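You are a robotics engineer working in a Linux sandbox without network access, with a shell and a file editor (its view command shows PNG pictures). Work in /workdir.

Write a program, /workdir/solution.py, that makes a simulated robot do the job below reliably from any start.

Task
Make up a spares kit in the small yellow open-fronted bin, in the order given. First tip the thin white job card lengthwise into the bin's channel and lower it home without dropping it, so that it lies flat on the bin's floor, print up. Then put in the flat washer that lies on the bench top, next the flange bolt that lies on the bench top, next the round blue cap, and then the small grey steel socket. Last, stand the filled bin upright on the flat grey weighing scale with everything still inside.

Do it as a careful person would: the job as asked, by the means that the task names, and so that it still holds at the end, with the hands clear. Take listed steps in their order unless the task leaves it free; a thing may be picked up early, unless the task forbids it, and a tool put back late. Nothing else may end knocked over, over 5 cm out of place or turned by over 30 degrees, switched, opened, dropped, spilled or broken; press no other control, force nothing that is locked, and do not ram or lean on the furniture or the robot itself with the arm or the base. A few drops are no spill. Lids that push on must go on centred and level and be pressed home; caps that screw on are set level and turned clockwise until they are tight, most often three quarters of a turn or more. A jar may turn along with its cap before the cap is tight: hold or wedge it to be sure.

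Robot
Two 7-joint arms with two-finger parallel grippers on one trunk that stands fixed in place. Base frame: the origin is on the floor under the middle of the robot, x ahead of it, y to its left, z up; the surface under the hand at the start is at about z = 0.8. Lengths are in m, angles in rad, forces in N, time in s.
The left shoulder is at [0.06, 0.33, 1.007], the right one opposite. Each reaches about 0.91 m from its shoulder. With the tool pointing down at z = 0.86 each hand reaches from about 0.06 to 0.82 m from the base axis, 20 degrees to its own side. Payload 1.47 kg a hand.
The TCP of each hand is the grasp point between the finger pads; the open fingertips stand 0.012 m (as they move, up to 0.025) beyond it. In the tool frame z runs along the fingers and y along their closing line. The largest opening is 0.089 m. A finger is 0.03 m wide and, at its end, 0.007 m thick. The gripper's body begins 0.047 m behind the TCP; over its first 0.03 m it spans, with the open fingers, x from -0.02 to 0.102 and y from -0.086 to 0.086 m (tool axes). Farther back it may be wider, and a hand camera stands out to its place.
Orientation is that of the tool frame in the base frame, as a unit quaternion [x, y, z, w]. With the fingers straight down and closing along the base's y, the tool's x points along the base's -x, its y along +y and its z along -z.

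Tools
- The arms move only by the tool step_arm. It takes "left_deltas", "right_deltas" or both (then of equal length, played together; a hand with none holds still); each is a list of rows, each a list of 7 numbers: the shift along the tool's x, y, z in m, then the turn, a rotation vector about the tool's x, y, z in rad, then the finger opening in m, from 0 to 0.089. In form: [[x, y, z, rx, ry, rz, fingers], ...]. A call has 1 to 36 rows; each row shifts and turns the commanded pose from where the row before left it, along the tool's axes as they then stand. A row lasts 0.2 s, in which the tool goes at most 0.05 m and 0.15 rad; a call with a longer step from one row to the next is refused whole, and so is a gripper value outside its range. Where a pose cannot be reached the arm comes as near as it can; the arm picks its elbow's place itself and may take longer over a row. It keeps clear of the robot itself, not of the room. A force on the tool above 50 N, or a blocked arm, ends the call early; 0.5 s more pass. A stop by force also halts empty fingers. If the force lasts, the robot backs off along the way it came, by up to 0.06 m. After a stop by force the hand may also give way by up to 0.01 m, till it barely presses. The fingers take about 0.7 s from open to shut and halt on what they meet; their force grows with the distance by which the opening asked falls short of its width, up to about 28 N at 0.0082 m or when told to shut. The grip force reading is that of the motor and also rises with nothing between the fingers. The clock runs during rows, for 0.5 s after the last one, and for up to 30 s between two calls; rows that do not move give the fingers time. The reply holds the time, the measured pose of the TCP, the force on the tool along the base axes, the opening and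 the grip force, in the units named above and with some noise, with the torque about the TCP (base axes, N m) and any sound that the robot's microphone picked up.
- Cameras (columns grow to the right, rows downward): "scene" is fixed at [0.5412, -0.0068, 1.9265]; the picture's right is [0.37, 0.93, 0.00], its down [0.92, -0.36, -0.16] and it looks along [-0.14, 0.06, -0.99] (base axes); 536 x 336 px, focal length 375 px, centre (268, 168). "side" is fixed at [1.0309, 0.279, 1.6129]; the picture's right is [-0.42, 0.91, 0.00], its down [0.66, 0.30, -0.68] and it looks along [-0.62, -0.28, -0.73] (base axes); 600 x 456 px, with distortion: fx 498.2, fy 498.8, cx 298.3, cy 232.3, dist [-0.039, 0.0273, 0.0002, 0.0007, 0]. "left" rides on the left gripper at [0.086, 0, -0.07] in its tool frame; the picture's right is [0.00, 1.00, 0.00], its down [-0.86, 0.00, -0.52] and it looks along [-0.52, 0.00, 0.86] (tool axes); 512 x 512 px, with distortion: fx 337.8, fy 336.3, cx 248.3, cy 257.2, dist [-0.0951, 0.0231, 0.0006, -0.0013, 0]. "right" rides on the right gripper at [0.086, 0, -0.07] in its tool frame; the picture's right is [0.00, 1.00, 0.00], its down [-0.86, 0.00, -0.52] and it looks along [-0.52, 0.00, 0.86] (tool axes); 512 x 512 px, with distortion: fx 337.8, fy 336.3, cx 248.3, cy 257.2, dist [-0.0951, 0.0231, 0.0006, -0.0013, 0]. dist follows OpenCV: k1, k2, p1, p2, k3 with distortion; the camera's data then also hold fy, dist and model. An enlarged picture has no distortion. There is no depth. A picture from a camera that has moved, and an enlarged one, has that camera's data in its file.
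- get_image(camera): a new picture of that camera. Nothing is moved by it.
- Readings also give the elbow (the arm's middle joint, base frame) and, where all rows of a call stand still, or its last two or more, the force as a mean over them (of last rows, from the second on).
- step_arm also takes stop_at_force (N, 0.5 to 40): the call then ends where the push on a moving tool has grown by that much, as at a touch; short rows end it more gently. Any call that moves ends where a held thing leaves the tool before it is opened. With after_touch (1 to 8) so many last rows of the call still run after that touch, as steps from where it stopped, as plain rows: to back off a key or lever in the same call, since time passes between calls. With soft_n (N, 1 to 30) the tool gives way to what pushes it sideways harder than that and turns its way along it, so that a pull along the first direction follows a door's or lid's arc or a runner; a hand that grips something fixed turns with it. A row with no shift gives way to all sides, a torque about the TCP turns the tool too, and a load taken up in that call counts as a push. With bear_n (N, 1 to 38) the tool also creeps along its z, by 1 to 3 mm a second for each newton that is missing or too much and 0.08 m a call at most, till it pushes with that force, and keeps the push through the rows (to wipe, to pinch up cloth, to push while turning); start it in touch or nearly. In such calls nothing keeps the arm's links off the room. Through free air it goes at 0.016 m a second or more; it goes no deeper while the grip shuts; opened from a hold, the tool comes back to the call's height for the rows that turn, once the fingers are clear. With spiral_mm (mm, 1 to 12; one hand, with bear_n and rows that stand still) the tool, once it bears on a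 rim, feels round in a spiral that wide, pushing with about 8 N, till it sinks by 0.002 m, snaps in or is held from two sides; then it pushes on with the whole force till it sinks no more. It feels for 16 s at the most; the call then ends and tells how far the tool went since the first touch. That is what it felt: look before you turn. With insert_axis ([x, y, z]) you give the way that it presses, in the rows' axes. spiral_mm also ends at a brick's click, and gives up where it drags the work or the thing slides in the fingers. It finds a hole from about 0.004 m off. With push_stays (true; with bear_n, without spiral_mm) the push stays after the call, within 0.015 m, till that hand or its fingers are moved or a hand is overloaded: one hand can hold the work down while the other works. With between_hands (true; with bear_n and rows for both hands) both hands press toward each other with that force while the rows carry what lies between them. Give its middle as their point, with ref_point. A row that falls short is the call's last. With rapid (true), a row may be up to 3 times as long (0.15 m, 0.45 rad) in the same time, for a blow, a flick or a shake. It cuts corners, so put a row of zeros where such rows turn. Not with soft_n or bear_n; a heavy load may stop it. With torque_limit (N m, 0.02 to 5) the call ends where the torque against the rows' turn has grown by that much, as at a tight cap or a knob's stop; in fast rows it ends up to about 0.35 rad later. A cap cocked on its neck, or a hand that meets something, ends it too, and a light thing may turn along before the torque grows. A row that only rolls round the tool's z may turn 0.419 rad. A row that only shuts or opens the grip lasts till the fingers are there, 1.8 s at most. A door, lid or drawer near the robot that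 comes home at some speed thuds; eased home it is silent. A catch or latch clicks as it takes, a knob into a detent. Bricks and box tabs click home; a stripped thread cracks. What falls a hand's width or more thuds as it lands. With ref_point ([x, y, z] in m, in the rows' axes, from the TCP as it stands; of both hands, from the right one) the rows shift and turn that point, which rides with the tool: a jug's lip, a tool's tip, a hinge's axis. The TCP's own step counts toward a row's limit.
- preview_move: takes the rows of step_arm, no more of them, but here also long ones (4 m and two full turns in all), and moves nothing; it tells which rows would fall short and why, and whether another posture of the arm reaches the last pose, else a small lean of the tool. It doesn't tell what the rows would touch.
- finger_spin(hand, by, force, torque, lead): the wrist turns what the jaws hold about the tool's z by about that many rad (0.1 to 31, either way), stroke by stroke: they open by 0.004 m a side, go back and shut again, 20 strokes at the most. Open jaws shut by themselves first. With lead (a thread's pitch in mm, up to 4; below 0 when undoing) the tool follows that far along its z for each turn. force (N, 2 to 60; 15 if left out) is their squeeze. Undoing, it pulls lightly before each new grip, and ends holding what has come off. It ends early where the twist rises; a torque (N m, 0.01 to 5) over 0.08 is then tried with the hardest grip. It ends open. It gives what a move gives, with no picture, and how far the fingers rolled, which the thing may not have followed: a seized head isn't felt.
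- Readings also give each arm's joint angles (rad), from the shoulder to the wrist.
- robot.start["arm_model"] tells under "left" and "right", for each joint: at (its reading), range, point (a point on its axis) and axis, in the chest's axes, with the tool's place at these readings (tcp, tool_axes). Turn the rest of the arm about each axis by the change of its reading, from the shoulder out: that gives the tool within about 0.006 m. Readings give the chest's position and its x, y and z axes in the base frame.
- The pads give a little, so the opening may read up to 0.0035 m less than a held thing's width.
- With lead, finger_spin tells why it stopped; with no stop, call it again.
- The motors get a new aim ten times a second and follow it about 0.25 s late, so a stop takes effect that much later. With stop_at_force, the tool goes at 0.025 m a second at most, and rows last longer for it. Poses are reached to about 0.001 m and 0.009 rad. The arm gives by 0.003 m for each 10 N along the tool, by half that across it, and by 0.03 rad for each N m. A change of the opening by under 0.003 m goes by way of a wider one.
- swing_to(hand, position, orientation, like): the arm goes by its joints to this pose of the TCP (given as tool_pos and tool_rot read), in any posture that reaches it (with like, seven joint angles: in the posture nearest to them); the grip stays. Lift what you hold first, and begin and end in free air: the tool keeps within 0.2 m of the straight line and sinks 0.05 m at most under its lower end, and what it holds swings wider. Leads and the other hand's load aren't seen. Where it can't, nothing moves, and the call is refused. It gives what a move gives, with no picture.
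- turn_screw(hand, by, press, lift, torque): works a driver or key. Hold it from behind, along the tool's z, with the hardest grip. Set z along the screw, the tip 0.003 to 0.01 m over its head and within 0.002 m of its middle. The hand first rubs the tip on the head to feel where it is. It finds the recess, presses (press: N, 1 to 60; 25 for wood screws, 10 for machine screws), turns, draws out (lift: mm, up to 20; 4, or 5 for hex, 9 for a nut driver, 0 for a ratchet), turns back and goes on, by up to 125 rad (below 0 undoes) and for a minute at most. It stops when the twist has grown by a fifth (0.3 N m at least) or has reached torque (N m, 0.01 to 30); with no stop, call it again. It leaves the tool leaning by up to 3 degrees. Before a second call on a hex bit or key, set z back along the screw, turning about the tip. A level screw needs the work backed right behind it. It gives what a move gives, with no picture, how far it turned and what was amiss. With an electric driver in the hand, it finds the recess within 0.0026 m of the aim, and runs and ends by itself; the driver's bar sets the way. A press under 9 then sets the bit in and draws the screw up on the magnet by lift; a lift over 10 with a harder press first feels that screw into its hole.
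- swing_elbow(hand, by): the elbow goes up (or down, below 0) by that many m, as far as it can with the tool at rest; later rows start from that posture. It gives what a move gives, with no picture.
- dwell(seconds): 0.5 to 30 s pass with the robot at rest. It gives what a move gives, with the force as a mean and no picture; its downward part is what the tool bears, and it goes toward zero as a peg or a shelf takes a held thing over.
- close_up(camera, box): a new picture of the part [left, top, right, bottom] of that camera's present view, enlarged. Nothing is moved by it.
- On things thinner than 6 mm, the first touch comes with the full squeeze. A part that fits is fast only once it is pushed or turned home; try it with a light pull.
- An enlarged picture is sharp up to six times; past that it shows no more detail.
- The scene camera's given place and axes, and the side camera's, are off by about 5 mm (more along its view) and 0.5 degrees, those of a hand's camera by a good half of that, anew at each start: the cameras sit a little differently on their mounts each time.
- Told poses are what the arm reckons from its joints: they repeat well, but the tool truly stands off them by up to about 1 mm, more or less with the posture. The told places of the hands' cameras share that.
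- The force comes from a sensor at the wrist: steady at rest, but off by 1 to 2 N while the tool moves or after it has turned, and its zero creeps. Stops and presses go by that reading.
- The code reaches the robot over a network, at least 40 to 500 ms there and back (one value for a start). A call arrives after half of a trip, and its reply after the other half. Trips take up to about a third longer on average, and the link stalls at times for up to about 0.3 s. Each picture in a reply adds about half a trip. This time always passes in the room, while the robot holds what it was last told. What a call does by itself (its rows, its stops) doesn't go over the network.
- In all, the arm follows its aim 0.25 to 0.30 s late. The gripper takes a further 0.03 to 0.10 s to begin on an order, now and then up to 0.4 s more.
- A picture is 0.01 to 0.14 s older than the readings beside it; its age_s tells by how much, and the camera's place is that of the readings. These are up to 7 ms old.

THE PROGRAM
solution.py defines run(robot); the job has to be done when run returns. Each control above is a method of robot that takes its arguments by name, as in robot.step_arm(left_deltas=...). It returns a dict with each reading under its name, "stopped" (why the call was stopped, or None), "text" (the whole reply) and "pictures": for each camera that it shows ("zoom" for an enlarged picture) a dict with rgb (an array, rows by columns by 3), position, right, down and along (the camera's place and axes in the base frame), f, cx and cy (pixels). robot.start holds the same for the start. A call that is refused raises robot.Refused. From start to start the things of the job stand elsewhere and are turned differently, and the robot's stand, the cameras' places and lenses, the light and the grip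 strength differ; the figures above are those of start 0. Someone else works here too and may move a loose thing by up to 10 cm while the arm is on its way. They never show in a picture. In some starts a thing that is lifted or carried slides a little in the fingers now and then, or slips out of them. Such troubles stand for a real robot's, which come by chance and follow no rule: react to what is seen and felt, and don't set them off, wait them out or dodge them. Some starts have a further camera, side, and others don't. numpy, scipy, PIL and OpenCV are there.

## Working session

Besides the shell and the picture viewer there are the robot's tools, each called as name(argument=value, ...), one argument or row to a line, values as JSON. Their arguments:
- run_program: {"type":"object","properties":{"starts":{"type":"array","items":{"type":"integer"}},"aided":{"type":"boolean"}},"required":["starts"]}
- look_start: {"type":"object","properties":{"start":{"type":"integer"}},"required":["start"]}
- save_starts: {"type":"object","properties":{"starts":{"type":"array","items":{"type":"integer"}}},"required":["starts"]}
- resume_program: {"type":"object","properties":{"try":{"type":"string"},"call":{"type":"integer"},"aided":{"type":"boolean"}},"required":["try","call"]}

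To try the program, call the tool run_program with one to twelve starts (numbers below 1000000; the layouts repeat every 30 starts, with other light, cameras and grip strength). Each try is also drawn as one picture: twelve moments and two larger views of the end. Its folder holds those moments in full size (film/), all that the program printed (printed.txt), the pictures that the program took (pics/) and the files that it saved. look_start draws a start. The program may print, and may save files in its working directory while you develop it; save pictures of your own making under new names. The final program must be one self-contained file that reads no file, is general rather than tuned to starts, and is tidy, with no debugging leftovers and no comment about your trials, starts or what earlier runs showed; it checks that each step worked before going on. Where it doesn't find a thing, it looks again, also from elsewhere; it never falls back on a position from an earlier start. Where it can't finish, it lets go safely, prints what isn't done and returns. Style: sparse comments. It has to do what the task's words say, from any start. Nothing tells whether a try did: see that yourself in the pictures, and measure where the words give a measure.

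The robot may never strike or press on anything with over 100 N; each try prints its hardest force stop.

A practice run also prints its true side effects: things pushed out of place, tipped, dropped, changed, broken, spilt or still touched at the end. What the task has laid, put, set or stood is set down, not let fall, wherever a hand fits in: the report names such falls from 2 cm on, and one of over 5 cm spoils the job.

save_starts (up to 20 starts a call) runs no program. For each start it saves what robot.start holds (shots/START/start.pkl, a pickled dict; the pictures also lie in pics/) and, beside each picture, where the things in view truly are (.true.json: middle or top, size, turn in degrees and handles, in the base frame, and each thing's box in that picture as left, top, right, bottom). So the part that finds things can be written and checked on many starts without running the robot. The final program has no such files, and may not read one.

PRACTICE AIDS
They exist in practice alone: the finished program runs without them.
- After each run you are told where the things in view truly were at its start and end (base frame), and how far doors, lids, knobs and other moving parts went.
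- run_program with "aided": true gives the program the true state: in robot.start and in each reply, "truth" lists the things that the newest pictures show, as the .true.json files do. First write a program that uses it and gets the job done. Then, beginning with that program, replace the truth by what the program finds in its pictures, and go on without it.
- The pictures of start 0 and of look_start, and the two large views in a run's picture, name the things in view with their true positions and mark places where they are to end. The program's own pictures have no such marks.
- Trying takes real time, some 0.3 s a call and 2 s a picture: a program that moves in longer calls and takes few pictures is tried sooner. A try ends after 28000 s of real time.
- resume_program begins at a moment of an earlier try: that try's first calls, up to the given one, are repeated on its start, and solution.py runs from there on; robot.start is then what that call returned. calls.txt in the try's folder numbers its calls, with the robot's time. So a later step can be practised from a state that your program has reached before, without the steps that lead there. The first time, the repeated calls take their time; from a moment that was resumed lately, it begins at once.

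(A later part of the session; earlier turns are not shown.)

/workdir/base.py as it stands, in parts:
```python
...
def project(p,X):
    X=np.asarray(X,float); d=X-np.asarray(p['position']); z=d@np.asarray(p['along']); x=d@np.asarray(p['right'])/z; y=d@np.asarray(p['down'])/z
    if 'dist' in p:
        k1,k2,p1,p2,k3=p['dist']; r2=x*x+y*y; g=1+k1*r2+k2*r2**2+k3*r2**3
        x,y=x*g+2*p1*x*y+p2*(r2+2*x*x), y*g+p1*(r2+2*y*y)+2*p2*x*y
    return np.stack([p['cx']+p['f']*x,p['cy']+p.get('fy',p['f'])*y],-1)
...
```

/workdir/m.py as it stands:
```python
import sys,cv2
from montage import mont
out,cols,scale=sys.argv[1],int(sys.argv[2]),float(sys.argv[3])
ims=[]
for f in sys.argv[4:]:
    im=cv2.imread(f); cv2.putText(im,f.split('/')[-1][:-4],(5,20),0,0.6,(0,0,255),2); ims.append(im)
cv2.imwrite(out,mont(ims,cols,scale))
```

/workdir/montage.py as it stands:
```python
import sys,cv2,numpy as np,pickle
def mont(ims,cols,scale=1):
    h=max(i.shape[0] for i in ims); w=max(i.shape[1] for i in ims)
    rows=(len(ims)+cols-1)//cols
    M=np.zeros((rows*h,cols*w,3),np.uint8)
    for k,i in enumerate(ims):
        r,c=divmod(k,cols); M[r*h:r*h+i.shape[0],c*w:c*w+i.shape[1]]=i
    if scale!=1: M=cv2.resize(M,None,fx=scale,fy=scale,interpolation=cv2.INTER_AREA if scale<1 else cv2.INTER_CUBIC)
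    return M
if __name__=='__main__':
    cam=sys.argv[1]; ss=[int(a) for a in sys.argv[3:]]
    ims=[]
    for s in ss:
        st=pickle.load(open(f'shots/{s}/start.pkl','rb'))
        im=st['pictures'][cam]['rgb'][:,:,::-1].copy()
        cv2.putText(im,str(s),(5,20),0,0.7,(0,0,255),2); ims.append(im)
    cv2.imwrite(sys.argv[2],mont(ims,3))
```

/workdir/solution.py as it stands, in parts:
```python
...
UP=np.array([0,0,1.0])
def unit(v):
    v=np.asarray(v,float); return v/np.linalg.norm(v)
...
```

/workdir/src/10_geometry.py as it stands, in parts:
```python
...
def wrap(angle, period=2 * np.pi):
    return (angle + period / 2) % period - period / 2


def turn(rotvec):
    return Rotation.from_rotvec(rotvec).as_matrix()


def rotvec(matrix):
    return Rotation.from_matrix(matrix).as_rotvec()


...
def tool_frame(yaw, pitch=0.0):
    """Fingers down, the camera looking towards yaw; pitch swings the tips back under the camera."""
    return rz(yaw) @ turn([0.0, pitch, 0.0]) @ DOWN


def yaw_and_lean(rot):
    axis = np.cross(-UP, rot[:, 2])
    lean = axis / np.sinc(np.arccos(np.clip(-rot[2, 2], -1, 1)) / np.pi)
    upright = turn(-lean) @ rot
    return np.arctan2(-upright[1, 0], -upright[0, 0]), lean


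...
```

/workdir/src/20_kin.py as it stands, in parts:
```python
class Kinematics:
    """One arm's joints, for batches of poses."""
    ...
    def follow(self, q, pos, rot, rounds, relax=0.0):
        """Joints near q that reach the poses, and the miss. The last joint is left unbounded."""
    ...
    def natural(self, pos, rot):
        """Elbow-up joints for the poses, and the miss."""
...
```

View /workdir/v/a.png

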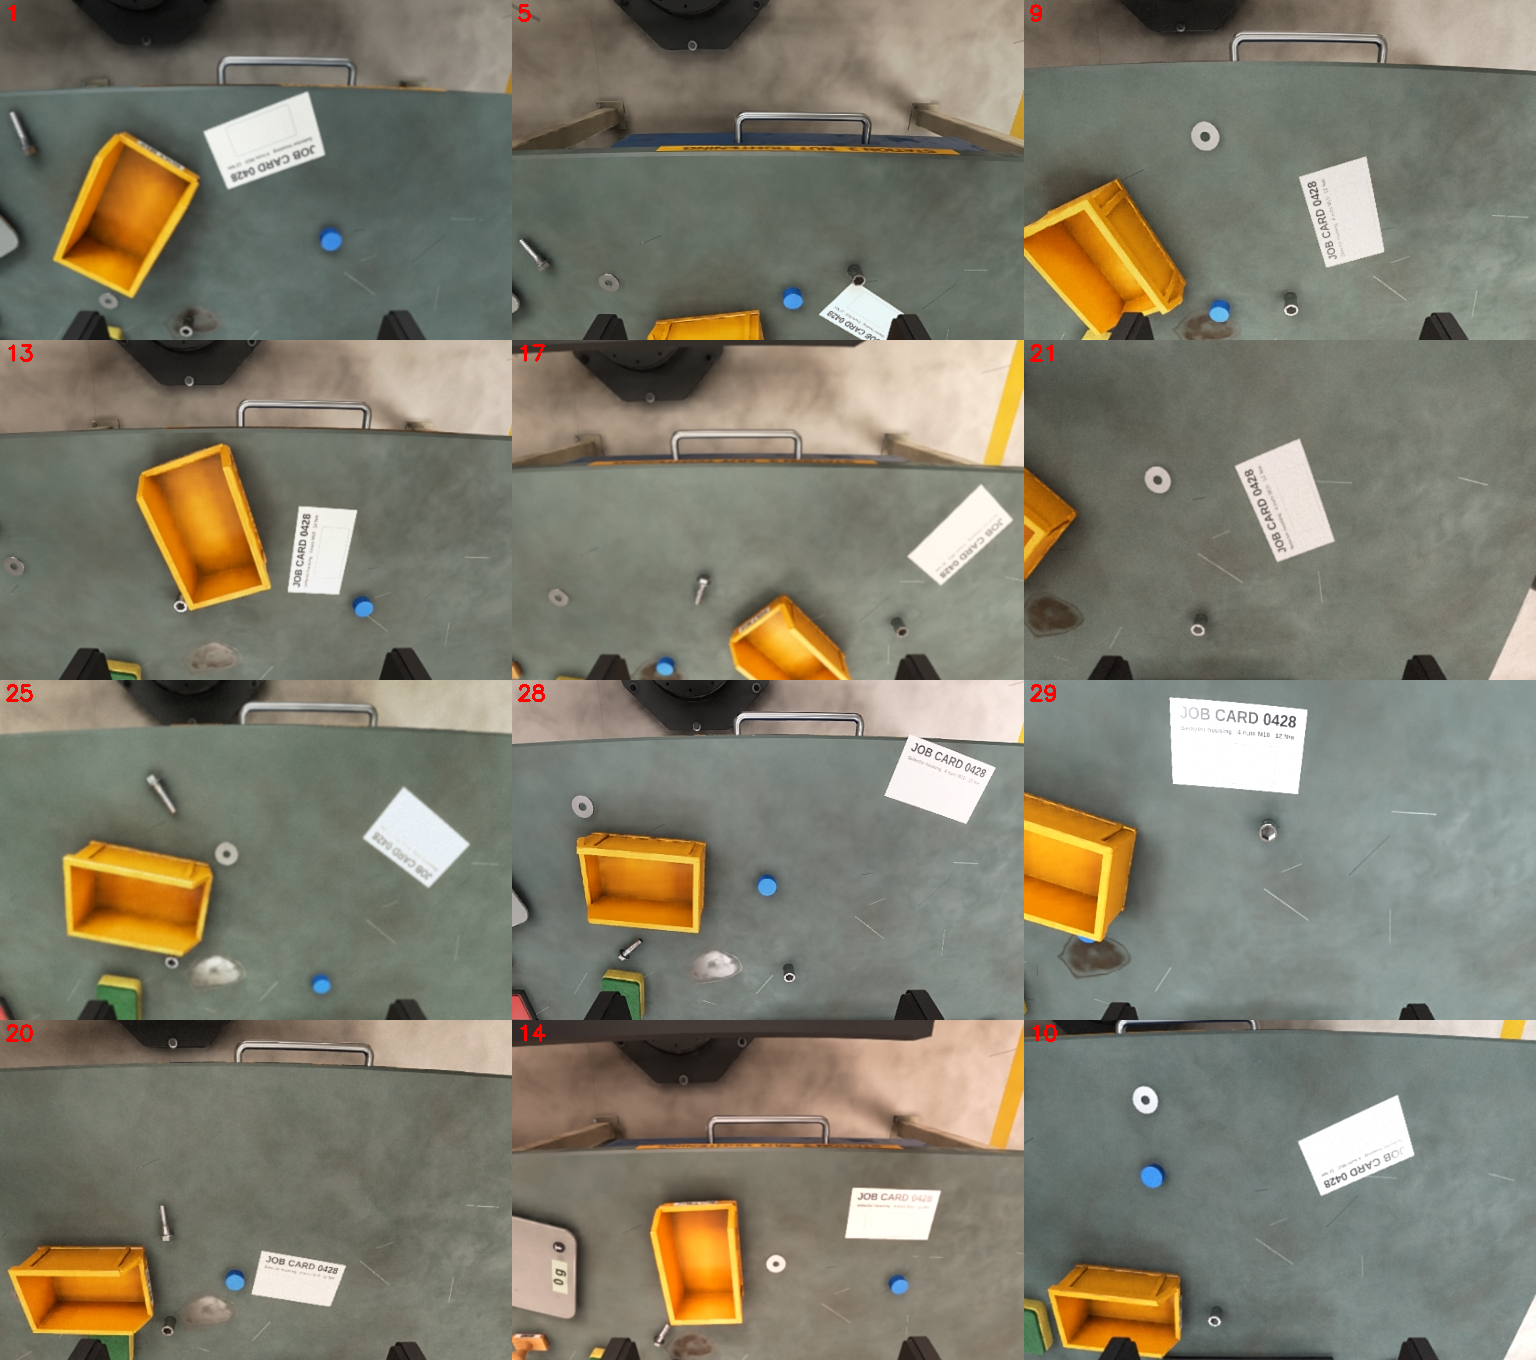

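```bash
cd /workdir; cat > src/30_arm.py <<'EOF'


class Arm:
    """Moves one arm; `readings` is shared by both."""

    def __init__(self, robot, readings, hand):
        self.robot, self.readings, self.hand = robot, readings, hand
        self.joints = Kinematics(robot.start, hand)
        self.side = self.joints.side
        self.opening = OPEN
        self.mount = np.zeros(6)

    def read(self, name):
        return np.array(self.readings[f"{self.hand}_{name}"], float)

    def pose(self):
        return self.read("tool_pos"), Rotation.from_quat(self.read("tool_rot")).as_matrix()

    def send(self, rows, **options):
        reply = self.robot.step_arm(**{f"{self.hand}_deltas": rows}, **options)
        self.readings.update(reply)
        self.opening = rows[-1][6]
        return reply["stopped"]

    def rows(self, poses, step, spin):
        here, frame = self.pose()
        rows = []
        for pos, rot in poses:
            twist = rotvec(frame.T @ rot)
            count = int(max(np.linalg.norm(pos - here) / step, np.linalg.norm(twist) / spin)) + 1
            for i in range(count):
                shift = (frame @ turn(twist * i / count)).T @ (pos - here)
                rows.append([*(shift / count).tolist(), *(twist / count).tolist(), self.opening])
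            here, frame = pos, rot
        return rows

    def move(self, poses, step=0.04, spin=0.14, **options):
        """Go through the poses in straight lines; tells why it stopped early, if it did."""
        rows = self.rows(poses, step, spin)
        for i in range(0, len(rows), 36):
            stopped = self.send(rows[i:i + 36], **options)
            if stopped:
                return stopped
        return None

    def shift(self, by, step=0.02, **options):
        pos, rot = self.pose()
        return self.move([(pos + by, rot)], step, **options)

    def grip(self, opening, rows=1):
        self.send([[0.0] * 6 + [float(opening)]] * rows)
        return float(self.read("grip_width"))

    def route(self, pos, rot, height):
        """Poses up, across at this TCP height and down, turning the way the wrist allows."""
        here, frame = self.pose()
        start, end = [np.array([*p[:2], max(p[2], height)]) for p in (here, pos)]
        (yaw0, lean0), (yaw1, lean1) = yaw_and_lean(frame), yaw_and_lean(rot)
        shoulder = self.joints.points[0, :2]
        keep_off = min(0.3, *(np.linalg.norm(p[:2] - shoulder) for p in (start, end)))
        short = wrap(yaw1 - yaw0)
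        routes = []
        for swing in (short, short - np.copysign(2 * np.pi, short)):
            count = int(max(np.linalg.norm(end - start) / 0.035,
                            (abs(swing) + np.linalg.norm(lean1 - lean0)) / 0.135)) + 1
            poses = [(start, frame)]
            for t in np.arange(1, count + 1) / count:
                point = start + t * (end - start)
                out = point[:2] - shoulder
                point[:2] = shoulder + unit(out) * max(np.linalg.norm(out), keep_off)
                poses.append((point, turn(lean0 + t * (lean1 - lean0)) @ tool_frame(yaw0 + t * swing)))
            q = self.read("joint angles")[None]
            for point, orientation in poses + [(pos, rot)]:
                q, _ = self.joints.follow(q, point[None], orientation[None], 3)
            routes.append((abs(q[0, 6]), poses))
            if abs(q[0, 6]) < self.joints.high[6]:
                break
        return min(routes, key=lambda r: r[0])[1] + [(pos, rot)]

    def is_at(self, pos, rot):
        here, frame = self.pose()
        return np.linalg.norm(here - pos) < 0.005 and np.linalg.norm(rotvec(frame.T @ rot)) < 0.04

    def swing(self, pos, rot):
        like, _ = self.joints.natural(pos[None], rot[None])
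        self.readings.update(self.robot.swing_to(
            hand=self.hand, position=pos.tolist(), orientation=Rotation.from_matrix(rot).as_quat().tolist(),
            like=np.clip(like[0], self.joints.low, self.joints.high).tolist()))

    def travel(self, pos, rot, height):
        return self.move(self.route(pos, rot, height))
EOF
cat > dev_survey.py <<'EOF'

import pickle, time
CAMERA = np.array([0.086, 0.0, -0.07])
def run(robot):
    readings = dict(robot.start)
    arms = {h: Arm(robot, readings, h) for h in HANDS}
    data = []
    def shot(arm, tag):
        rep = robot.get_image(camera=arm.hand)
        data.append(dict(hand=arm.hand, pic=rep["pictures"][arm.hand], pose=arm.pose(), truth=rep.get("truth"), tag=tag, opening=arm.opening))
    def park(arm):
        pos, rot = np.array([0.25, arm.side*0.62, 1.12]), tool_frame(arm.side*2.4)
        arm.swing(pos, rot)
    L, R = arms["left"], arms["right"]
    park(L)
    for arm, views in ((R, [(0.47,-0.03,1.22,-90),(0.45,-0.25,1.24,-90),(0.40,-0.42,1.24,-90),(0.33,-0.2,1.2,-10),(0.56,-0.12,1.2,-180)]),
                       (L, [(0.45,0.55,1.22,90),(0.62,0.42,1.2,180),(0.60,0.14,1.2,180),(0.47,0.3,1.22,90),(0.47,0.08,1.22,90),(0.32,0.2,1.2,10)])):
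        for x,y,z,yaw in views:
            rot = tool_frame(np.radians(yaw), 0.3)
            pos = np.array([x,y,z]) - rot @ CAMERA
            t0=time.time()
            stop = arm.travel(pos, rot, 1.05)
            nat, miss = arm.joints.natural(pos[None], rot[None])
            print(arm.hand, x,y,yaw, stop, arm.is_at(pos, rot), arm.read("joint angles"), np.round(nat[0],2), readings["t"], round(time.time()-t0,1))
            shot(arm, "survey")
        if arm is R: park(R)
    pickle.dump(data, open("survey.pkl","wb"))
EOF
cat src/10*.py src/20*.py src/30*.py dev_survey.py > solution.py
```

```text
(no output)
```

run_program(
  starts=[28],
  aided=true,
)

```text
start 28: the program ran to its end; ended at 57 s after 24 calls; force stops 0; side effects: none; picture: runs/019_start28/film.png
truly, at the start (base frame, m): job card middle [0.3, 0.427, 0.8], turned 75.0 degrees; small bolt bin top [0.424, 0.033, 0.804], turned -6.0 degrees; washer middle [0.33, -0.044, 0.801], turned 22.0 degrees; flange bolt middle [0.554, -0.02, 0.808], turned -142.0 degrees; new breather cap middle [0.444, 0.202, 0.808], turned -38.0 degrees; socket middle [0.598, 0.239, 0.814], turned -2.0 degrees; small bolt bin middle [0.424, 0.031, 0.837], turned -6.0 degrees; bench scale middle [0.415, -0.278, 0.809], turned -71.0 degrees; rubber stamp middle [0.58, -0.276, 0.839], turned -90.0 degrees; bench scale tare button middle [0.351, -0.358, 0.819], slid to -0.0 (shut 0.0, open 0.002)
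truly, at the end (base frame, m): job card middle [0.3, 0.427, 0.8], turned 75.0 degrees; small bolt bin top [0.424, 0.033, 0.804], turned -6.0 degrees; washer middle [0.33, -0.044, 0.801], turned 22.0 degrees; flange bolt middle [0.554, -0.02, 0.808], turned -142.0 degrees; new breather cap middle [0.444, 0.202, 0.808], turned -38.0 degrees; socket middle [0.598, 0.239, 0.814], turned -2.0 degrees; small bolt bin middle [0.424, 0.031, 0.837], turned -6.0 degrees; bench scale middle [0.415, -0.278, 0.809], turned -71.0 degrees; bench scale tare button middle [0.351, -0.358, 0.819], slid to -0.0 (shut 0.0, open 0.002); nutrunner trigger middle [0.644, -0.51, 1.003], slid to -0.0 (shut 0.0, open 0.004); main battery pack middle [0.67, -0.51, 1.112], turned -90.0 degrees; left bench drawer middle [0.444, 0.25, 0.675], slid to 0.0 (shut 0.0, open 0.38); front right nut middle [0.784, 0.228, 0.929], turned -90.0 degrees
truly, parts that move: bench scale tare button slides from 0 (shut) to 2 (open) mm: -0 at the start, -0 to -0 on the way, -0 at the end; nutrunner trigger slides from 0 (shut) to 4 (open) mm: -0 at the start, -0 to -0 on the way, -0 at the end; left bench drawer slides from 0 (shut) to 380 (open) mm: 0 at the start, 0 to 0 on the way, 0 at the end
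right 0.47 -0.03 -90 None True [ 0.545 -0.115 -0.141  1.759  0.265  1.381 -1.203] [ 0.42 -0.11 -0.03  1.76  0.28  1.38 -1.21] 7.3 5.7
right 0.45 -0.25 -90 None True [ 0.356 -0.284 -0.405  1.817  0.19   1.595 -1.602] [-0.07 -0.26 -0.06  1.81  0.28  1.62 -1.69] 10.6 4.0
right 0.4 -0.42 -90 None True [ 0.274 -0.283 -0.71   1.735  0.094  1.742 -1.965] [-0.55 -0.2  -0.03  1.73  0.25  1.77 -2.13] 13.8 3.3
right 0.33 -0.2 -10 None True [ 0.681 -0.204 -0.372  1.817  0.073  1.78  -2.634] [ 0.27 -0.19 -0.01  1.81  0.12  1.79 -2.7 ] 18.6 5.6
right 0.56 -0.12 -180 None True [ 0.436 -0.182  0.065  1.918 -0.14   1.148  0.539] [ 0.48 -0.19  0.03  1.92 -0.15  1.14  0.55] 26.1 9.2
left 0.45 0.55 90 None True [-0.752  0.222  0.007  1.295  0.223  1.829 -2.283] [-0.78  0.22  0.04  1.3   0.22  1.83 -2.28] 33.6 4.1
left 0.62 0.42 180 None True [-0.485 -0.14   0.258  1.876  0.117  1.114 -0.258] [-0.19 -0.14 -0.01  1.88  0.07  1.1  -0.22] 38.6 6.1
left 0.6 0.14 180 None True [-0.323 -0.131  0.703  1.838 -0.038  1.124  0.401] [ 0.41 -0.1   0.01  1.83 -0.13  1.13  0.47] 42.5 4.7
left 0.47 0.3 90 None True [-0.312 -0.164  0.051  1.773  0.302  1.613 -1.833] [-0.21 -0.17 -0.04  1.78  0.28  1.61 -1.82] 47.5 6.0
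left 0.47 0.08 90 None True [-0.157 -0.183  0.389  1.806  0.368  1.443 -1.375] [ 0.33 -0.17 -0.04  1.81  0.28  1.42 -1.32] 50.9 4.6
left 0.32 0.2 10 None True [-0.023 -0.227  0.243  1.843  0.162  1.798 -2.749] [ 0.28 -0.22 -0.02  1.84  0.13  1.79 -2.69] 55.7 6.0
```

```bash
cd /workdir; python3 m.py v/a.png 4 0.75 $(ls runs/019_start28/pics/0[0-9][1-9]*.png runs/019_start28/pics/0[1-9]0*.png | sort)
```

```text
ls: cannot access 'runs/019_start28/pics/0[1-9]0*.png': No such file or directory
```

View /workdir/v/a.png

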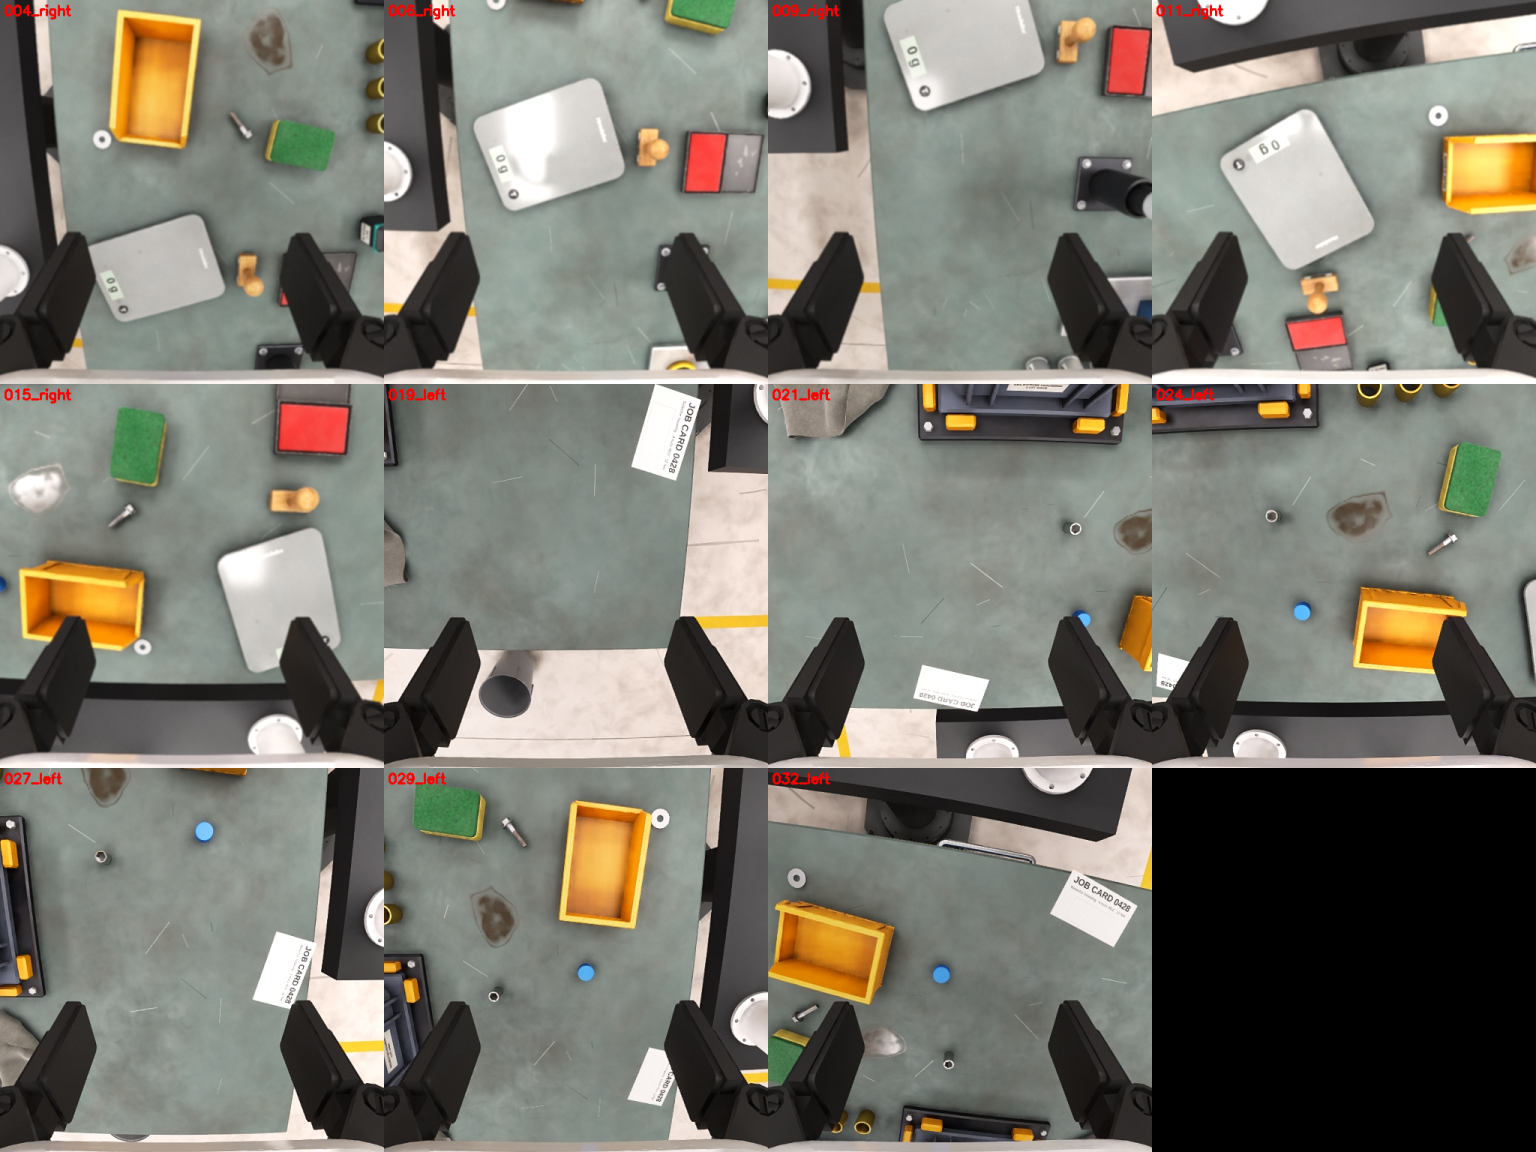

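```bash
cd /workdir; cat > dev_survey.py <<'EOF'

import pickle, time
CAMERA = np.array([0.086, 0.0, -0.07])
def run(robot):
    readings = dict(robot.start)
    arms = {h: Arm(robot, readings, h) for h in HANDS}
    data = []; T={}
    rng=np.random.default_rng(int(abs(robot.start["left_tool_pos"][0])*1e4))
    def shot(arm, tag):
        rep = robot.get_image(camera=arm.hand)
        tr=rep.get("truth"); tr=tr if isinstance(tr,list) else tr.get("things",[])
        for t in tr:
            if 'centre' in t: T[t['name']]=t
        data.append(dict(hand=arm.hand, pic=rep["pictures"][arm.hand], pose=arm.pose(), truth=tr, tag=tag, opening=arm.opening))
    def park(arm):
        pos, rot = np.array([0.25, arm.side*0.62, 1.12]), tool_frame(arm.side*2.4)
        arm.swing(pos, rot)
    L, R = arms["left"], arms["right"]
    def near(arm, names):
        for name in names:
            if name not in T: print("no", name); continue
            c=np.array(T[name]['centre']); c[:2]+=rng.normal(0,0.01,2)
            if (c[1]>0.0)!=(arm is L): continue
            d=c[:2]-arm.joints.points[0,:2]
            yaw=np.arctan2(d[1],d[0])+arm.side*rng.uniform(0.5,3.0)
            if name in ("job card","small bolt bin","bench scale"):
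                rot=tool_frame(yaw,0.2); pos=at(c,0.0)-rot@np.array([0,0,0.22])
            else:
                rot=tool_frame(yaw); pos=at(c,0.125)
            arm.travel(pos,rot,0.97); shot(arm,name)
    names=["job card","small bolt bin","bench scale","washer","flange bolt","new breather cap","socket"]
    park(L)
    for arm, views in ((R, [(0.47,0.08,1.22,-90),(0.45,-0.12,1.24,-90),(0.42,-0.32,1.24,-90),(0.30,-0.2,1.2,-20),(0.62,-0.1,1.2,-180)]),
                       (L, [(0.45,0.44,1.22,90),(0.66,0.45,1.2,180),(0.64,0.15,1.2,180),(0.47,0.22,1.22,90),(0.47,0.0,1.22,90),(0.30,0.25,1.2,20)])):
        for x,y,z,yaw in views:
            rot = tool_frame(np.radians(yaw), 0.3)
            pos = np.array([x,y,z]) - rot @ CAMERA
            stop = arm.travel(pos, rot, 1.05)
            if stop or not arm.is_at(pos, rot): print("miss", arm.hand, x,y,yaw, stop)
            shot(arm, "survey")
        near(arm,names)
        if arm is R: arm.shift(UP*0.1); park(R)
    pickle.dump(dict(data=data,truth=T,start={k:v for k,v in robot.start.items() if k!='pictures'}), open("survey.pkl","wb"))
EOF
cat src/10*.py src/20*.py src/30*.py dev_survey.py > solution.py
```

```text
(no output)
```

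run_program(
  starts=[33,35,43,44,47,49,51,59],
  aided=true,
)

```text
start 33: the program ran to its end; ended at 75 s after 39 calls; force stops 0; side effects: none; picture: runs/020_start33/film.png
truly, at the start (base frame, m): job card middle [0.548, 0.384, 0.8], turned -110.0 degrees; small bolt bin top [0.62, 0.05, 0.804], turned 180.0 degrees; washer middle [0.527, 0.032, 0.801], turned 1.0 degrees; flange bolt middle [0.452, 0.11, 0.808], turned 127.0 degrees; new breather cap middle [0.52, 0.283, 0.808], turned 166.0 degrees; socket middle [0.529, 0.105, 0.814], turned 128.0 degrees; small bolt bin middle [0.62, 0.052, 0.837], turned 180.0 degrees; bench scale middle [0.464, -0.215, 0.809], turned 117.0 degrees; bench scale tare button middle [0.515, -0.127, 0.819], slid to -0.0 (shut 0.0, open 0.002)
truly, at the end (base frame, m): job card middle [0.548, 0.384, 0.8], turned -110.0 degrees; small bolt bin top [0.62, 0.05, 0.804], turned 180.0 degrees; washer middle [0.527, 0.032, 0.801], turned 1.0 degrees; flange bolt middle [0.452, 0.11, 0.808], turned 127.0 degrees; new breather cap middle [0.52, 0.283, 0.808], turned 166.0 degrees; socket middle [0.529, 0.105, 0.814], turned 128.0 degrees; small bolt bin middle [0.62, 0.052, 0.837], turned 180.0 degrees; bench scale middle [0.464, -0.215, 0.809], turned 117.0 degrees; sponge middle [0.75, 0.05, 0.816]; bench scale tare button middle [0.515, -0.127, 0.819], slid to -0.0 (shut 0.0, open 0.002); left bench drawer middle [0.544, 0.35, 0.675], slid to 0.0 (shut 0.0, open 0.38); bronze bush middle [0.87, 0.2, 0.815], turned -90.0 degrees; bronze bush middle [0.878, 0.145, 0.815], turned -90.0 degrees; bronze bush middle [0.886, 0.09, 0.815], turned -90.0 degrees; front right nut middle [0.884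, 0.328, 0.929], turned -90.0 degrees; rubber stamp middle [0.73, -0.25, 0.839], turned -90.0 degrees
truly, parts that move: bench scale tare button slides from 0 (shut) to 2 (open) mm: -0 at the start, -0 to -0 on the way, -0 at the end; nutrunner trigger slides from 0 (shut) to 4 (open) mm: -0 at the start, -0 to -0 on the way, -0 at the end; left bench drawer slides from 0 (shut) to 380 (open) mm: 0 at the start, 0 to 0 on the way, 0 at the end

start 35: the program ran to its end; ended at 77 s after 39 calls; force stops 0; side effects: none; picture: runs/020_start35/film.png
truly, at the start (base frame, m): job card middle [0.596, 0.353, 0.8], turned -126.0 degrees; small bolt bin top [0.642, 0.118, 0.804], turned 8.0 degrees; washer middle [0.531, -0.023, 0.801], turned 38.0 degrees; flange bolt middle [0.481, -0.115, 0.808], turned -61.0 degrees; new breather cap middle [0.553, 0.237, 0.808], turned 167.0 degrees; socket middle [0.509, 0.32, 0.814], turned -29.0 degrees; small bolt bin middle [0.642, 0.116, 0.837], turned 8.0 degrees; bench scale middle [0.512, -0.283, 0.809], turned 121.0 degrees; bench scale tare button middle [0.558, -0.192, 0.819], slid to -0.0 (shut 0.0, open 0.002)
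truly, at the end (base frame, m): job card middle [0.596, 0.353, 0.8], turned -126.0 degrees; small bolt bin top [0.642, 0.118, 0.804], turned 8.0 degrees; washer middle [0.531, -0.023, 0.801], turned 38.0 degrees; flange bolt middle [0.481, -0.115, 0.808], turned -61.0 degrees; new breather cap middle [0.553, 0.237, 0.808], turned 167.0 degrees; socket middle [0.509, 0.32, 0.814], turned -29.0 degrees; small bolt bin middle [0.642, 0.116, 0.837], turned 8.0 degrees; bench scale middle [0.512, -0.283, 0.809], turned 121.0 degrees; left bench drawer middle [0.544, 0.25, 0.675], slid to 0.0 (shut 0.0, open 0.38); front left nut middle [0.884, 0.412, 0.929], turned -90.0 degrees; old breather cap middle [0.898, 0.32, 0.94], turned -90.0 degrees; bronze bush middle [0.87, 0.1, 0.815], turned -90.0 degrees; selector housing middle [0.95, 0.32, 0.914], turned -90.0 degrees; sponge middle [0.75, -0.05, 0.816]
truly, parts that move: bench scale tare button slides from 0 (shut) to 2 (open) mm: -0 at the start, -0 to -0 on the way, -0 at the end; left bench drawer slides from 0 (shut) to 380 (open) mm: 0 at the start, 0 to 0 on the way, 0 at the end

start 43: the program ran to its end; ended at 69 s after 39 calls; force stops 0; side effects: none; picture: runs/020_start43/film.png
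truly, at the start (base frame, m): job card middle [0.457, 0.27, 0.8], turned 177.0 degrees; small bolt bin top [0.408, 0.123, 0.804], turned -72.0 degrees; washer middle [0.474, -0.166, 0.801], turned 137.0 degrees; flange bolt middle [0.402, -0.192, 0.808], turned -36.0 degrees; new breather cap middle [0.539, 0.341, 0.808], turned -98.0 degrees; socket middle [0.526, 0.076, 0.814], turned 136.0 degrees; small bolt bin middle [0.406, 0.122, 0.837], turned -72.0 degrees; bench scale middle [0.393, -0.394, 0.809], turned -89.0 degrees; sponge middle [0.7, -0.05, 0.816]; rubber stamp middle [0.586, -0.35, 0.839], turned -90.0 degrees
truly, at the end (base frame, m): job card middle [0.457, 0.27, 0.8], turned 177.0 degrees; small bolt bin top [0.408, 0.123, 0.804], turned -72.0 degrees; washer middle [0.474, -0.166, 0.801], turned 137.0 degrees; flange bolt middle [0.402, -0.192, 0.808], turned -36.0 degrees; new breather cap middle [0.539, 0.341, 0.808], turned -98.0 degrees; socket middle [0.526, 0.076, 0.814], turned 136.0 degrees; small bolt bin middle [0.406, 0.122, 0.837], turned -72.0 degrees; bench scale middle [0.393, -0.394, 0.809], turned -89.0 degrees; sponge middle [0.7, -0.05, 0.816]; left bench drawer middle [0.494, 0.25, 0.675], slid to 0.0 (shut 0.0, open 0.38); bronze bush middle [0.82, 0.1, 0.815], turned -90.0 degrees; bronze bush middle [0.828, 0.045, 0.815], turned -90.0 degrees; bench scale tare button middle [0.308, -0.45, 0.819], slid to -0.0 (shut 0.0, open 0.002); bronze bush middle [0.836, -0.01, 0.815], turned -90.0 degrees; front right nut middle [0.834, 0.228, 0.929], turned -90.0 degrees; rubber stamp middle [0.586, -0.35, 0.839], turned -90.0 degrees
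truly, parts that move: bench scale tare button slides from 0 (shut) to 2 (open) mm: -0 at the start, -0 to -0 on the way, -0 at the end; left bench drawer slides from 0 (shut) to 380 (open) mm: 0 at the start, 0 to 0 on the way, 0 at the end

start 44: the program ran to its end; ended at 90 s after 39 calls; force stops 0; side effects: none; picture: runs/020_start44/film.png
truly, at the start (base frame, m): job card middle [0.392, 0.428, 0.8], turned 89.0 degrees; small bolt bin top [0.45, 0.155, 0.804], turned -88.0 degrees; washer middle [0.472, 0.261, 0.801], turned 160.0 degrees; flange bolt middle [0.61, 0.065, 0.808], turned -124.0 degrees; new breather cap middle [0.507, 0.458, 0.808], turned 170.0 degrees; socket middle [0.685, 0.077, 0.814], turned -89.0 degrees; small bolt bin middle [0.448, 0.155, 0.837], turned -88.0 degrees; bench scale middle [0.46, -0.16, 0.809], turned 163.0 degrees; bench scale tare button middle [0.432, -0.062, 0.819], slid to -0.0 (shut 0.0, open 0.002); rubber stamp middle [0.63, -0.187, 0.839], turned -90.0 degrees; sponge middle [0.7, -0.05, 0.816]
truly, at the end (base frame, m): job card middle [0.392, 0.428, 0.8], turned 89.0 degrees; small bolt bin top [0.45, 0.155, 0.804], turned -88.0 degrees; washer middle [0.472, 0.261, 0.801], turned 160.0 degrees; flange bolt middle [0.61, 0.065, 0.808], turned -124.0 degrees; new breather cap middle [0.507, 0.458, 0.808], turned 170.0 degrees; socket middle [0.685, 0.077, 0.814], turned -89.0 degrees; small bolt bin middle [0.448, 0.155, 0.837], turned -88.0 degrees; bench scale middle [0.46, -0.16, 0.809], turned 163.0 degrees; sponge middle [0.7, -0.05, 0.816]; bronze bush middle [0.82, 0.1, 0.815], turned -90.0 degrees; bronze bush middle [0.828, 0.045, 0.815], turned -90.0 degrees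; bronze bush middle [0.836, -0.01, 0.815], turned -90.0 degrees; front right nut middle [0.834, 0.228, 0.929], turned -90.0 degrees; spare battery pack middle [0.86, -0.107, 0.829], turned -82.0 degrees; rubber stamp middle [0.63, -0.187, 0.839], turned -90.0 degrees; spare nut middle [0.95, 0.03, 0.809], turned -73.0 degrees
truly, parts that move: bench scale tare button slides from 0 (shut) to 2 (open) mm: -0 at the start, -0 to -0 on the way, -0 at the end; left bench drawer slides from 0 (shut) to 380 (open) mm: 0 at the start, 0 to 0 on the way, 0 at the end

start 47: the program ran to its end; ended at 96 s after 39 calls; force stops 0; side effects: none; picture: runs/020_start47/film.png
truly, at the start (base frame, m): job card middle [0.393, 0.608, 0.8], turned -37.0 degrees; small bolt bin top [0.572, 0.382, 0.804], turned -48.0 degrees; washer middle [0.487, 0.031, 0.801], turned 14.0 degrees; flange bolt middle [0.471, 0.25, 0.808], turned 71.0 degrees; new breather cap middle [0.616, 0.178, 0.808], turned 77.0 degrees; socket middle [0.532, 0.546, 0.814], turned -92.0 degrees; small bolt bin middle [0.571, 0.381, 0.837], turned -48.0 degrees; bench scale middle [0.399, -0.139, 0.809], turned -109.0 degrees; bench scale tare button middle [0.3, -0.163, 0.819], slid to -0.0 (shut 0.0, open 0.002)
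truly, at the end (base frame, m): job card middle [0.393, 0.608, 0.8], turned -37.0 degrees; small bolt bin top [0.572, 0.382, 0.804], turned -48.0 degrees; washer middle [0.487, 0.031, 0.801], turned 14.0 degrees; flange bolt middle [0.471, 0.25, 0.808], turned 71.0 degrees; new breather cap middle [0.616, 0.178, 0.808], turned 77.0 degrees; socket middle [0.532, 0.546, 0.814], turned -92.0 degrees; small bolt bin middle [0.571, 0.381, 0.837], turned -48.0 degrees; bench scale middle [0.399, -0.139, 0.809], turned -109.0 degrees; front left nut middle [0.834, 0.462, 0.929], turned -90.0 degrees; left bench drawer middle [0.494, 0.3, 0.675], slid to 0.0 (shut 0.0, open 0.38); old breather cap middle [0.848, 0.37, 0.94], turned -90.0 degrees; oily rag middle [0.885, 0.651, 0.812], its own corners [[0.905, 0.672, 0.801], [0.973, 0.594, 0.802], [0.889, 0.588, 0.821], [0.793, 0.685, 0.802]], 44% lying open; front right nut middle [0.834, 0.278, 0.929], turned -90.0 degrees; selector housing middle [0.9, 0.37, 0.914], turned -90.0 degrees
truly, parts that move: bench scale tare button slides from 0 (shut) to 2 (open) mm: -0 at the start, -0 to -0 on the way, -0 at the end; left bench drawer slides from 0 (shut) to 380 (open) mm: 0 at the start, 0 to 0 on the way, 0 at the end

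start 49: the program ran to its end; ended at 79 s after 39 calls; force stops 0; side effects: none; picture: runs/020_start49/film.png
truly, at the start (base frame, m): job card middle [0.405, 0.049, 0.8], turned -165.0 degrees; small bolt bin top [0.547, -0.074, 0.804], turned -174.0 degrees; washer middle [0.516, 0.132, 0.801], turned 51.0 degrees; flange bolt middle [0.374, -0.236, 0.808], turned 165.0 degrees; new breather cap middle [0.475, 0.282, 0.808], turned 34.0 degrees; socket middle [0.526, 0.069, 0.814], turned -74.0 degrees; small bolt bin middle [0.547, -0.072, 0.837], turned -174.0 degrees; bench scale middle [0.532, -0.313, 0.809], turned 4.0 degrees; bench scale tare button middle [0.593, -0.395, 0.819], slid to -0.0 (shut 0.0, open 0.002); rubber stamp middle [0.666, -0.35, 0.839], turned -90.0 degrees; sponge middle [0.7, -0.05, 0.816]; main battery pack middle [0.72, -0.51, 1.112], turned -90.0 degrees; cordless pulse nutrunner middle [0.72, -0.51, 0.979], turned -90.0 degrees
truly, at the end (base frame, m): job card middle [0.405, 0.049, 0.8], turned -165.0 degrees; small bolt bin top [0.547, -0.074, 0.804], turned -174.0 degrees; washer middle [0.516, 0.132, 0.801], turned 51.0 degrees; flange bolt middle [0.374, -0.236, 0.808], turned 165.0 degrees; new breather cap middle [0.475, 0.282, 0.808], turned 34.0 degrees; socket middle [0.526, 0.069, 0.814], turned -74.0 degrees; small bolt bin middle [0.547, -0.072, 0.837], turned -174.0 degrees; bench scale middle [0.532, -0.313, 0.809], turned 4.0 degrees; sponge middle [0.7, -0.05, 0.816]; left bench drawer middle [0.494, 0.25, 0.675], slid to 0.0 (shut 0.0, open 0.38); bronze bush middle [0.82, 0.1, 0.815], turned -90.0 degrees; bronze bush middle [0.828, 0.045, 0.815], turned -90.0 degrees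; bronze bush middle [0.836, -0.01, 0.815], turned -90.0 degrees; front right nut middle [0.834, 0.228, 0.929], turned -90.0 degrees; old breather cap middle [0.848, 0.32, 0.94], turned -90.0 degrees; spare nut middle [0.95, 0.07, 0.809], turned -90.0 degrees
truly, parts that move: bench scale tare button slides from 0 (shut) to 2 (open) mm: -0 at the start, -0 to -0 on the way, -0 at the end; left bench drawer slides from 0 (shut) to 380 (open) mm: 0 at the start, 0 to 0 on the way, 0 at the end

start 51: the program ran to its end; ended at 85 s after 39 calls; force stops 0; side effects: none; picture: runs/020_start51/film.png
truly, at the start (base frame, m): job card middle [0.488, 0.501, 0.8], turned -158.0 degrees; small bolt bin top [0.507, 0.156, 0.804], turned 41.0 degrees; washer middle [0.457, 0.354, 0.801], turned -39.0 degrees; flange bolt middle [0.359, 0.102, 0.808], turned -134.0 degrees; new breather cap middle [0.34, 0.214, 0.808], turned -131.0 degrees; socket middle [0.649, 0.383, 0.814], turned 26.0 degrees; small bolt bin middle [0.508, 0.154, 0.837], turned 41.0 degrees; bench scale middle [0.401, -0.092, 0.809], turned -42.0 degrees; bench scale tare button middle [0.384, -0.193, 0.819], slid to -0.0 (shut 0.0, open 0.002); rubber stamp middle [0.63, -0.178, 0.839], turned -90.0 degrees
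truly, at the end (base frame, m): job card middle [0.488, 0.501, 0.8], turned -158.0 degrees; small bolt bin top [0.507, 0.156, 0.804], turned 41.0 degrees; washer middle [0.457, 0.354, 0.801], turned -39.0 degrees; flange bolt middle [0.359, 0.102, 0.808], turned -134.0 degrees; new breather cap middle [0.34, 0.214, 0.808], turned -131.0 degrees; socket middle [0.649, 0.383, 0.814], turned 26.0 degrees; small bolt bin middle [0.508, 0.154, 0.837], turned 41.0 degrees; bench scale middle [0.401, -0.092, 0.809], turned -42.0 degrees; front left nut middle [0.834, 0.462, 0.929], turned -90.0 degrees; old breather cap middle [0.848, 0.37, 0.94], turned -90.0 degrees; front right nut middle [0.834, 0.278, 0.929], turned -90.0 degrees; selector housing middle [0.9, 0.37, 0.914], turned -90.0 degrees; bronze bush middle [0.82, 0.15, 0.815], turned -90.0 degrees; left bench drawer middle [0.494, 0.3, 0.675], slid to 0.0 (shut 0.0, open 0.38); back left nut middle [0.966, 0.462, 0.929], turned -90.0 degrees; back right nut middle [0.966, 0.278, 0.929], turned -90.0 degrees
truly, parts that move: bench scale tare button slides from 0 (shut) to 2 (open) mm: -0 at the start, -0 to -0 on the way, -0 at the end; left bench drawer slides from 0 (shut) to 380 (open) mm: 0 at the start, 0 to 0 on the way, 0 at the end

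start 59: the program ran to its end; ended at 83 s after 39 calls; force stops 0; side effects: none; picture: runs/020_start59/film.png
truly, at the start (base frame, m): job card middle [0.401, 0.415, 0.8], turned 85.0 degrees; small bolt bin top [0.5, 0.212, 0.804], turned -20.0 degrees; washer middle [0.319, 0.373, 0.801], turned -111.0 degrees; flange bolt middle [0.324, 0.045, 0.808], turned -6.0 degrees; new breather cap middle [0.602, 0.22, 0.808], turned 91.0 degrees; socket middle [0.478, 0.445, 0.814], turned -56.0 degrees; small bolt bin middle [0.499, 0.21, 0.837], turned -20.0 degrees; bench scale middle [0.425, -0.25, 0.809], turned -2.0 degrees; rubber stamp middle [0.63, -0.105, 0.839], turned -90.0 degrees
truly, at the end (base frame, m): job card middle [0.401, 0.415, 0.8], turned 85.0 degrees; small bolt bin top [0.5, 0.212, 0.804], turned -20.0 degrees; washer middle [0.319, 0.373, 0.801], turned -111.0 degrees; flange bolt middle [0.324, 0.045, 0.808], turned -6.0 degrees; new breather cap middle [0.602, 0.22, 0.808], turned 91.0 degrees; socket middle [0.478, 0.445, 0.814], turned -56.0 degrees; small bolt bin middle [0.499, 0.21, 0.837], turned -20.0 degrees; bench scale middle [0.425, -0.25, 0.809], turned -2.0 degrees; left bench drawer middle [0.494, 0.35, 0.675], slid to 0.0 (shut 0.0, open 0.38); front right nut middle [0.834, 0.328, 0.929], turned -90.0 degrees; bronze bush middle [0.82, 0.2, 0.815], turned -90.0 degrees; selector housing middle [0.9, 0.42, 0.914], turned -90.0 degrees
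truly, parts that move: nutrunner trigger slides from 0 (shut) to 4 (open) mm: -0 at the start, -0 to -0 on the way, -0 at the end; bench scale tare button slides from 0 (shut) to 2 (open) mm: -0 at the start, -0 to -0 on the way, -0 at the end; left bench drawer slides from 0 (shut) to 380 (open) mm: 0 at the start, 0 to 0 on the way, 0 at the end
```

```bash
cd /workdir
cat > data.py <<'EOF'
import pickle,glob,re
def load():
    out={}
    for f in sorted(glob.glob('/workdir/runs/02*_start*/survey.pkl')):
        s=int(re.search(r'start(\d+)',f).group(1)); out[s]=pickle.load(open(f,'rb'))
    return out
EOF
python3 - <<'EOF'
import cv2,numpy as np
from data import load
from montage import mont
from base import project
D=load(); ims=[]
for name in ("washer","flange bolt","new breather cap","socket"):
  for s,d in D.items():
    for v in d['data']:
        if v['tag']==name:
            u,w=project(v['pic'],d['truth'][name]['centre']).astype(int)
            ims.append(cv2.resize(v['pic']['rgb'][w-60:w+60,u-60:u+60,::-1],None,fx=1.6,fy=1.6,interpolation=cv2.INTER_CUBIC))
cv2.imwrite('v/a.png',mont(ims,8))
ims=[]
for name in ("small bolt bin",):
  for s,d in D.items():
    for v in d['data']:
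        if v['tag']==name: ims.append(v['pic']['rgb'][:400,:,::-1])
cv2.imwrite('v/b.png',mont(ims,4,0.75))
EOF
```

```text
(no output)
```

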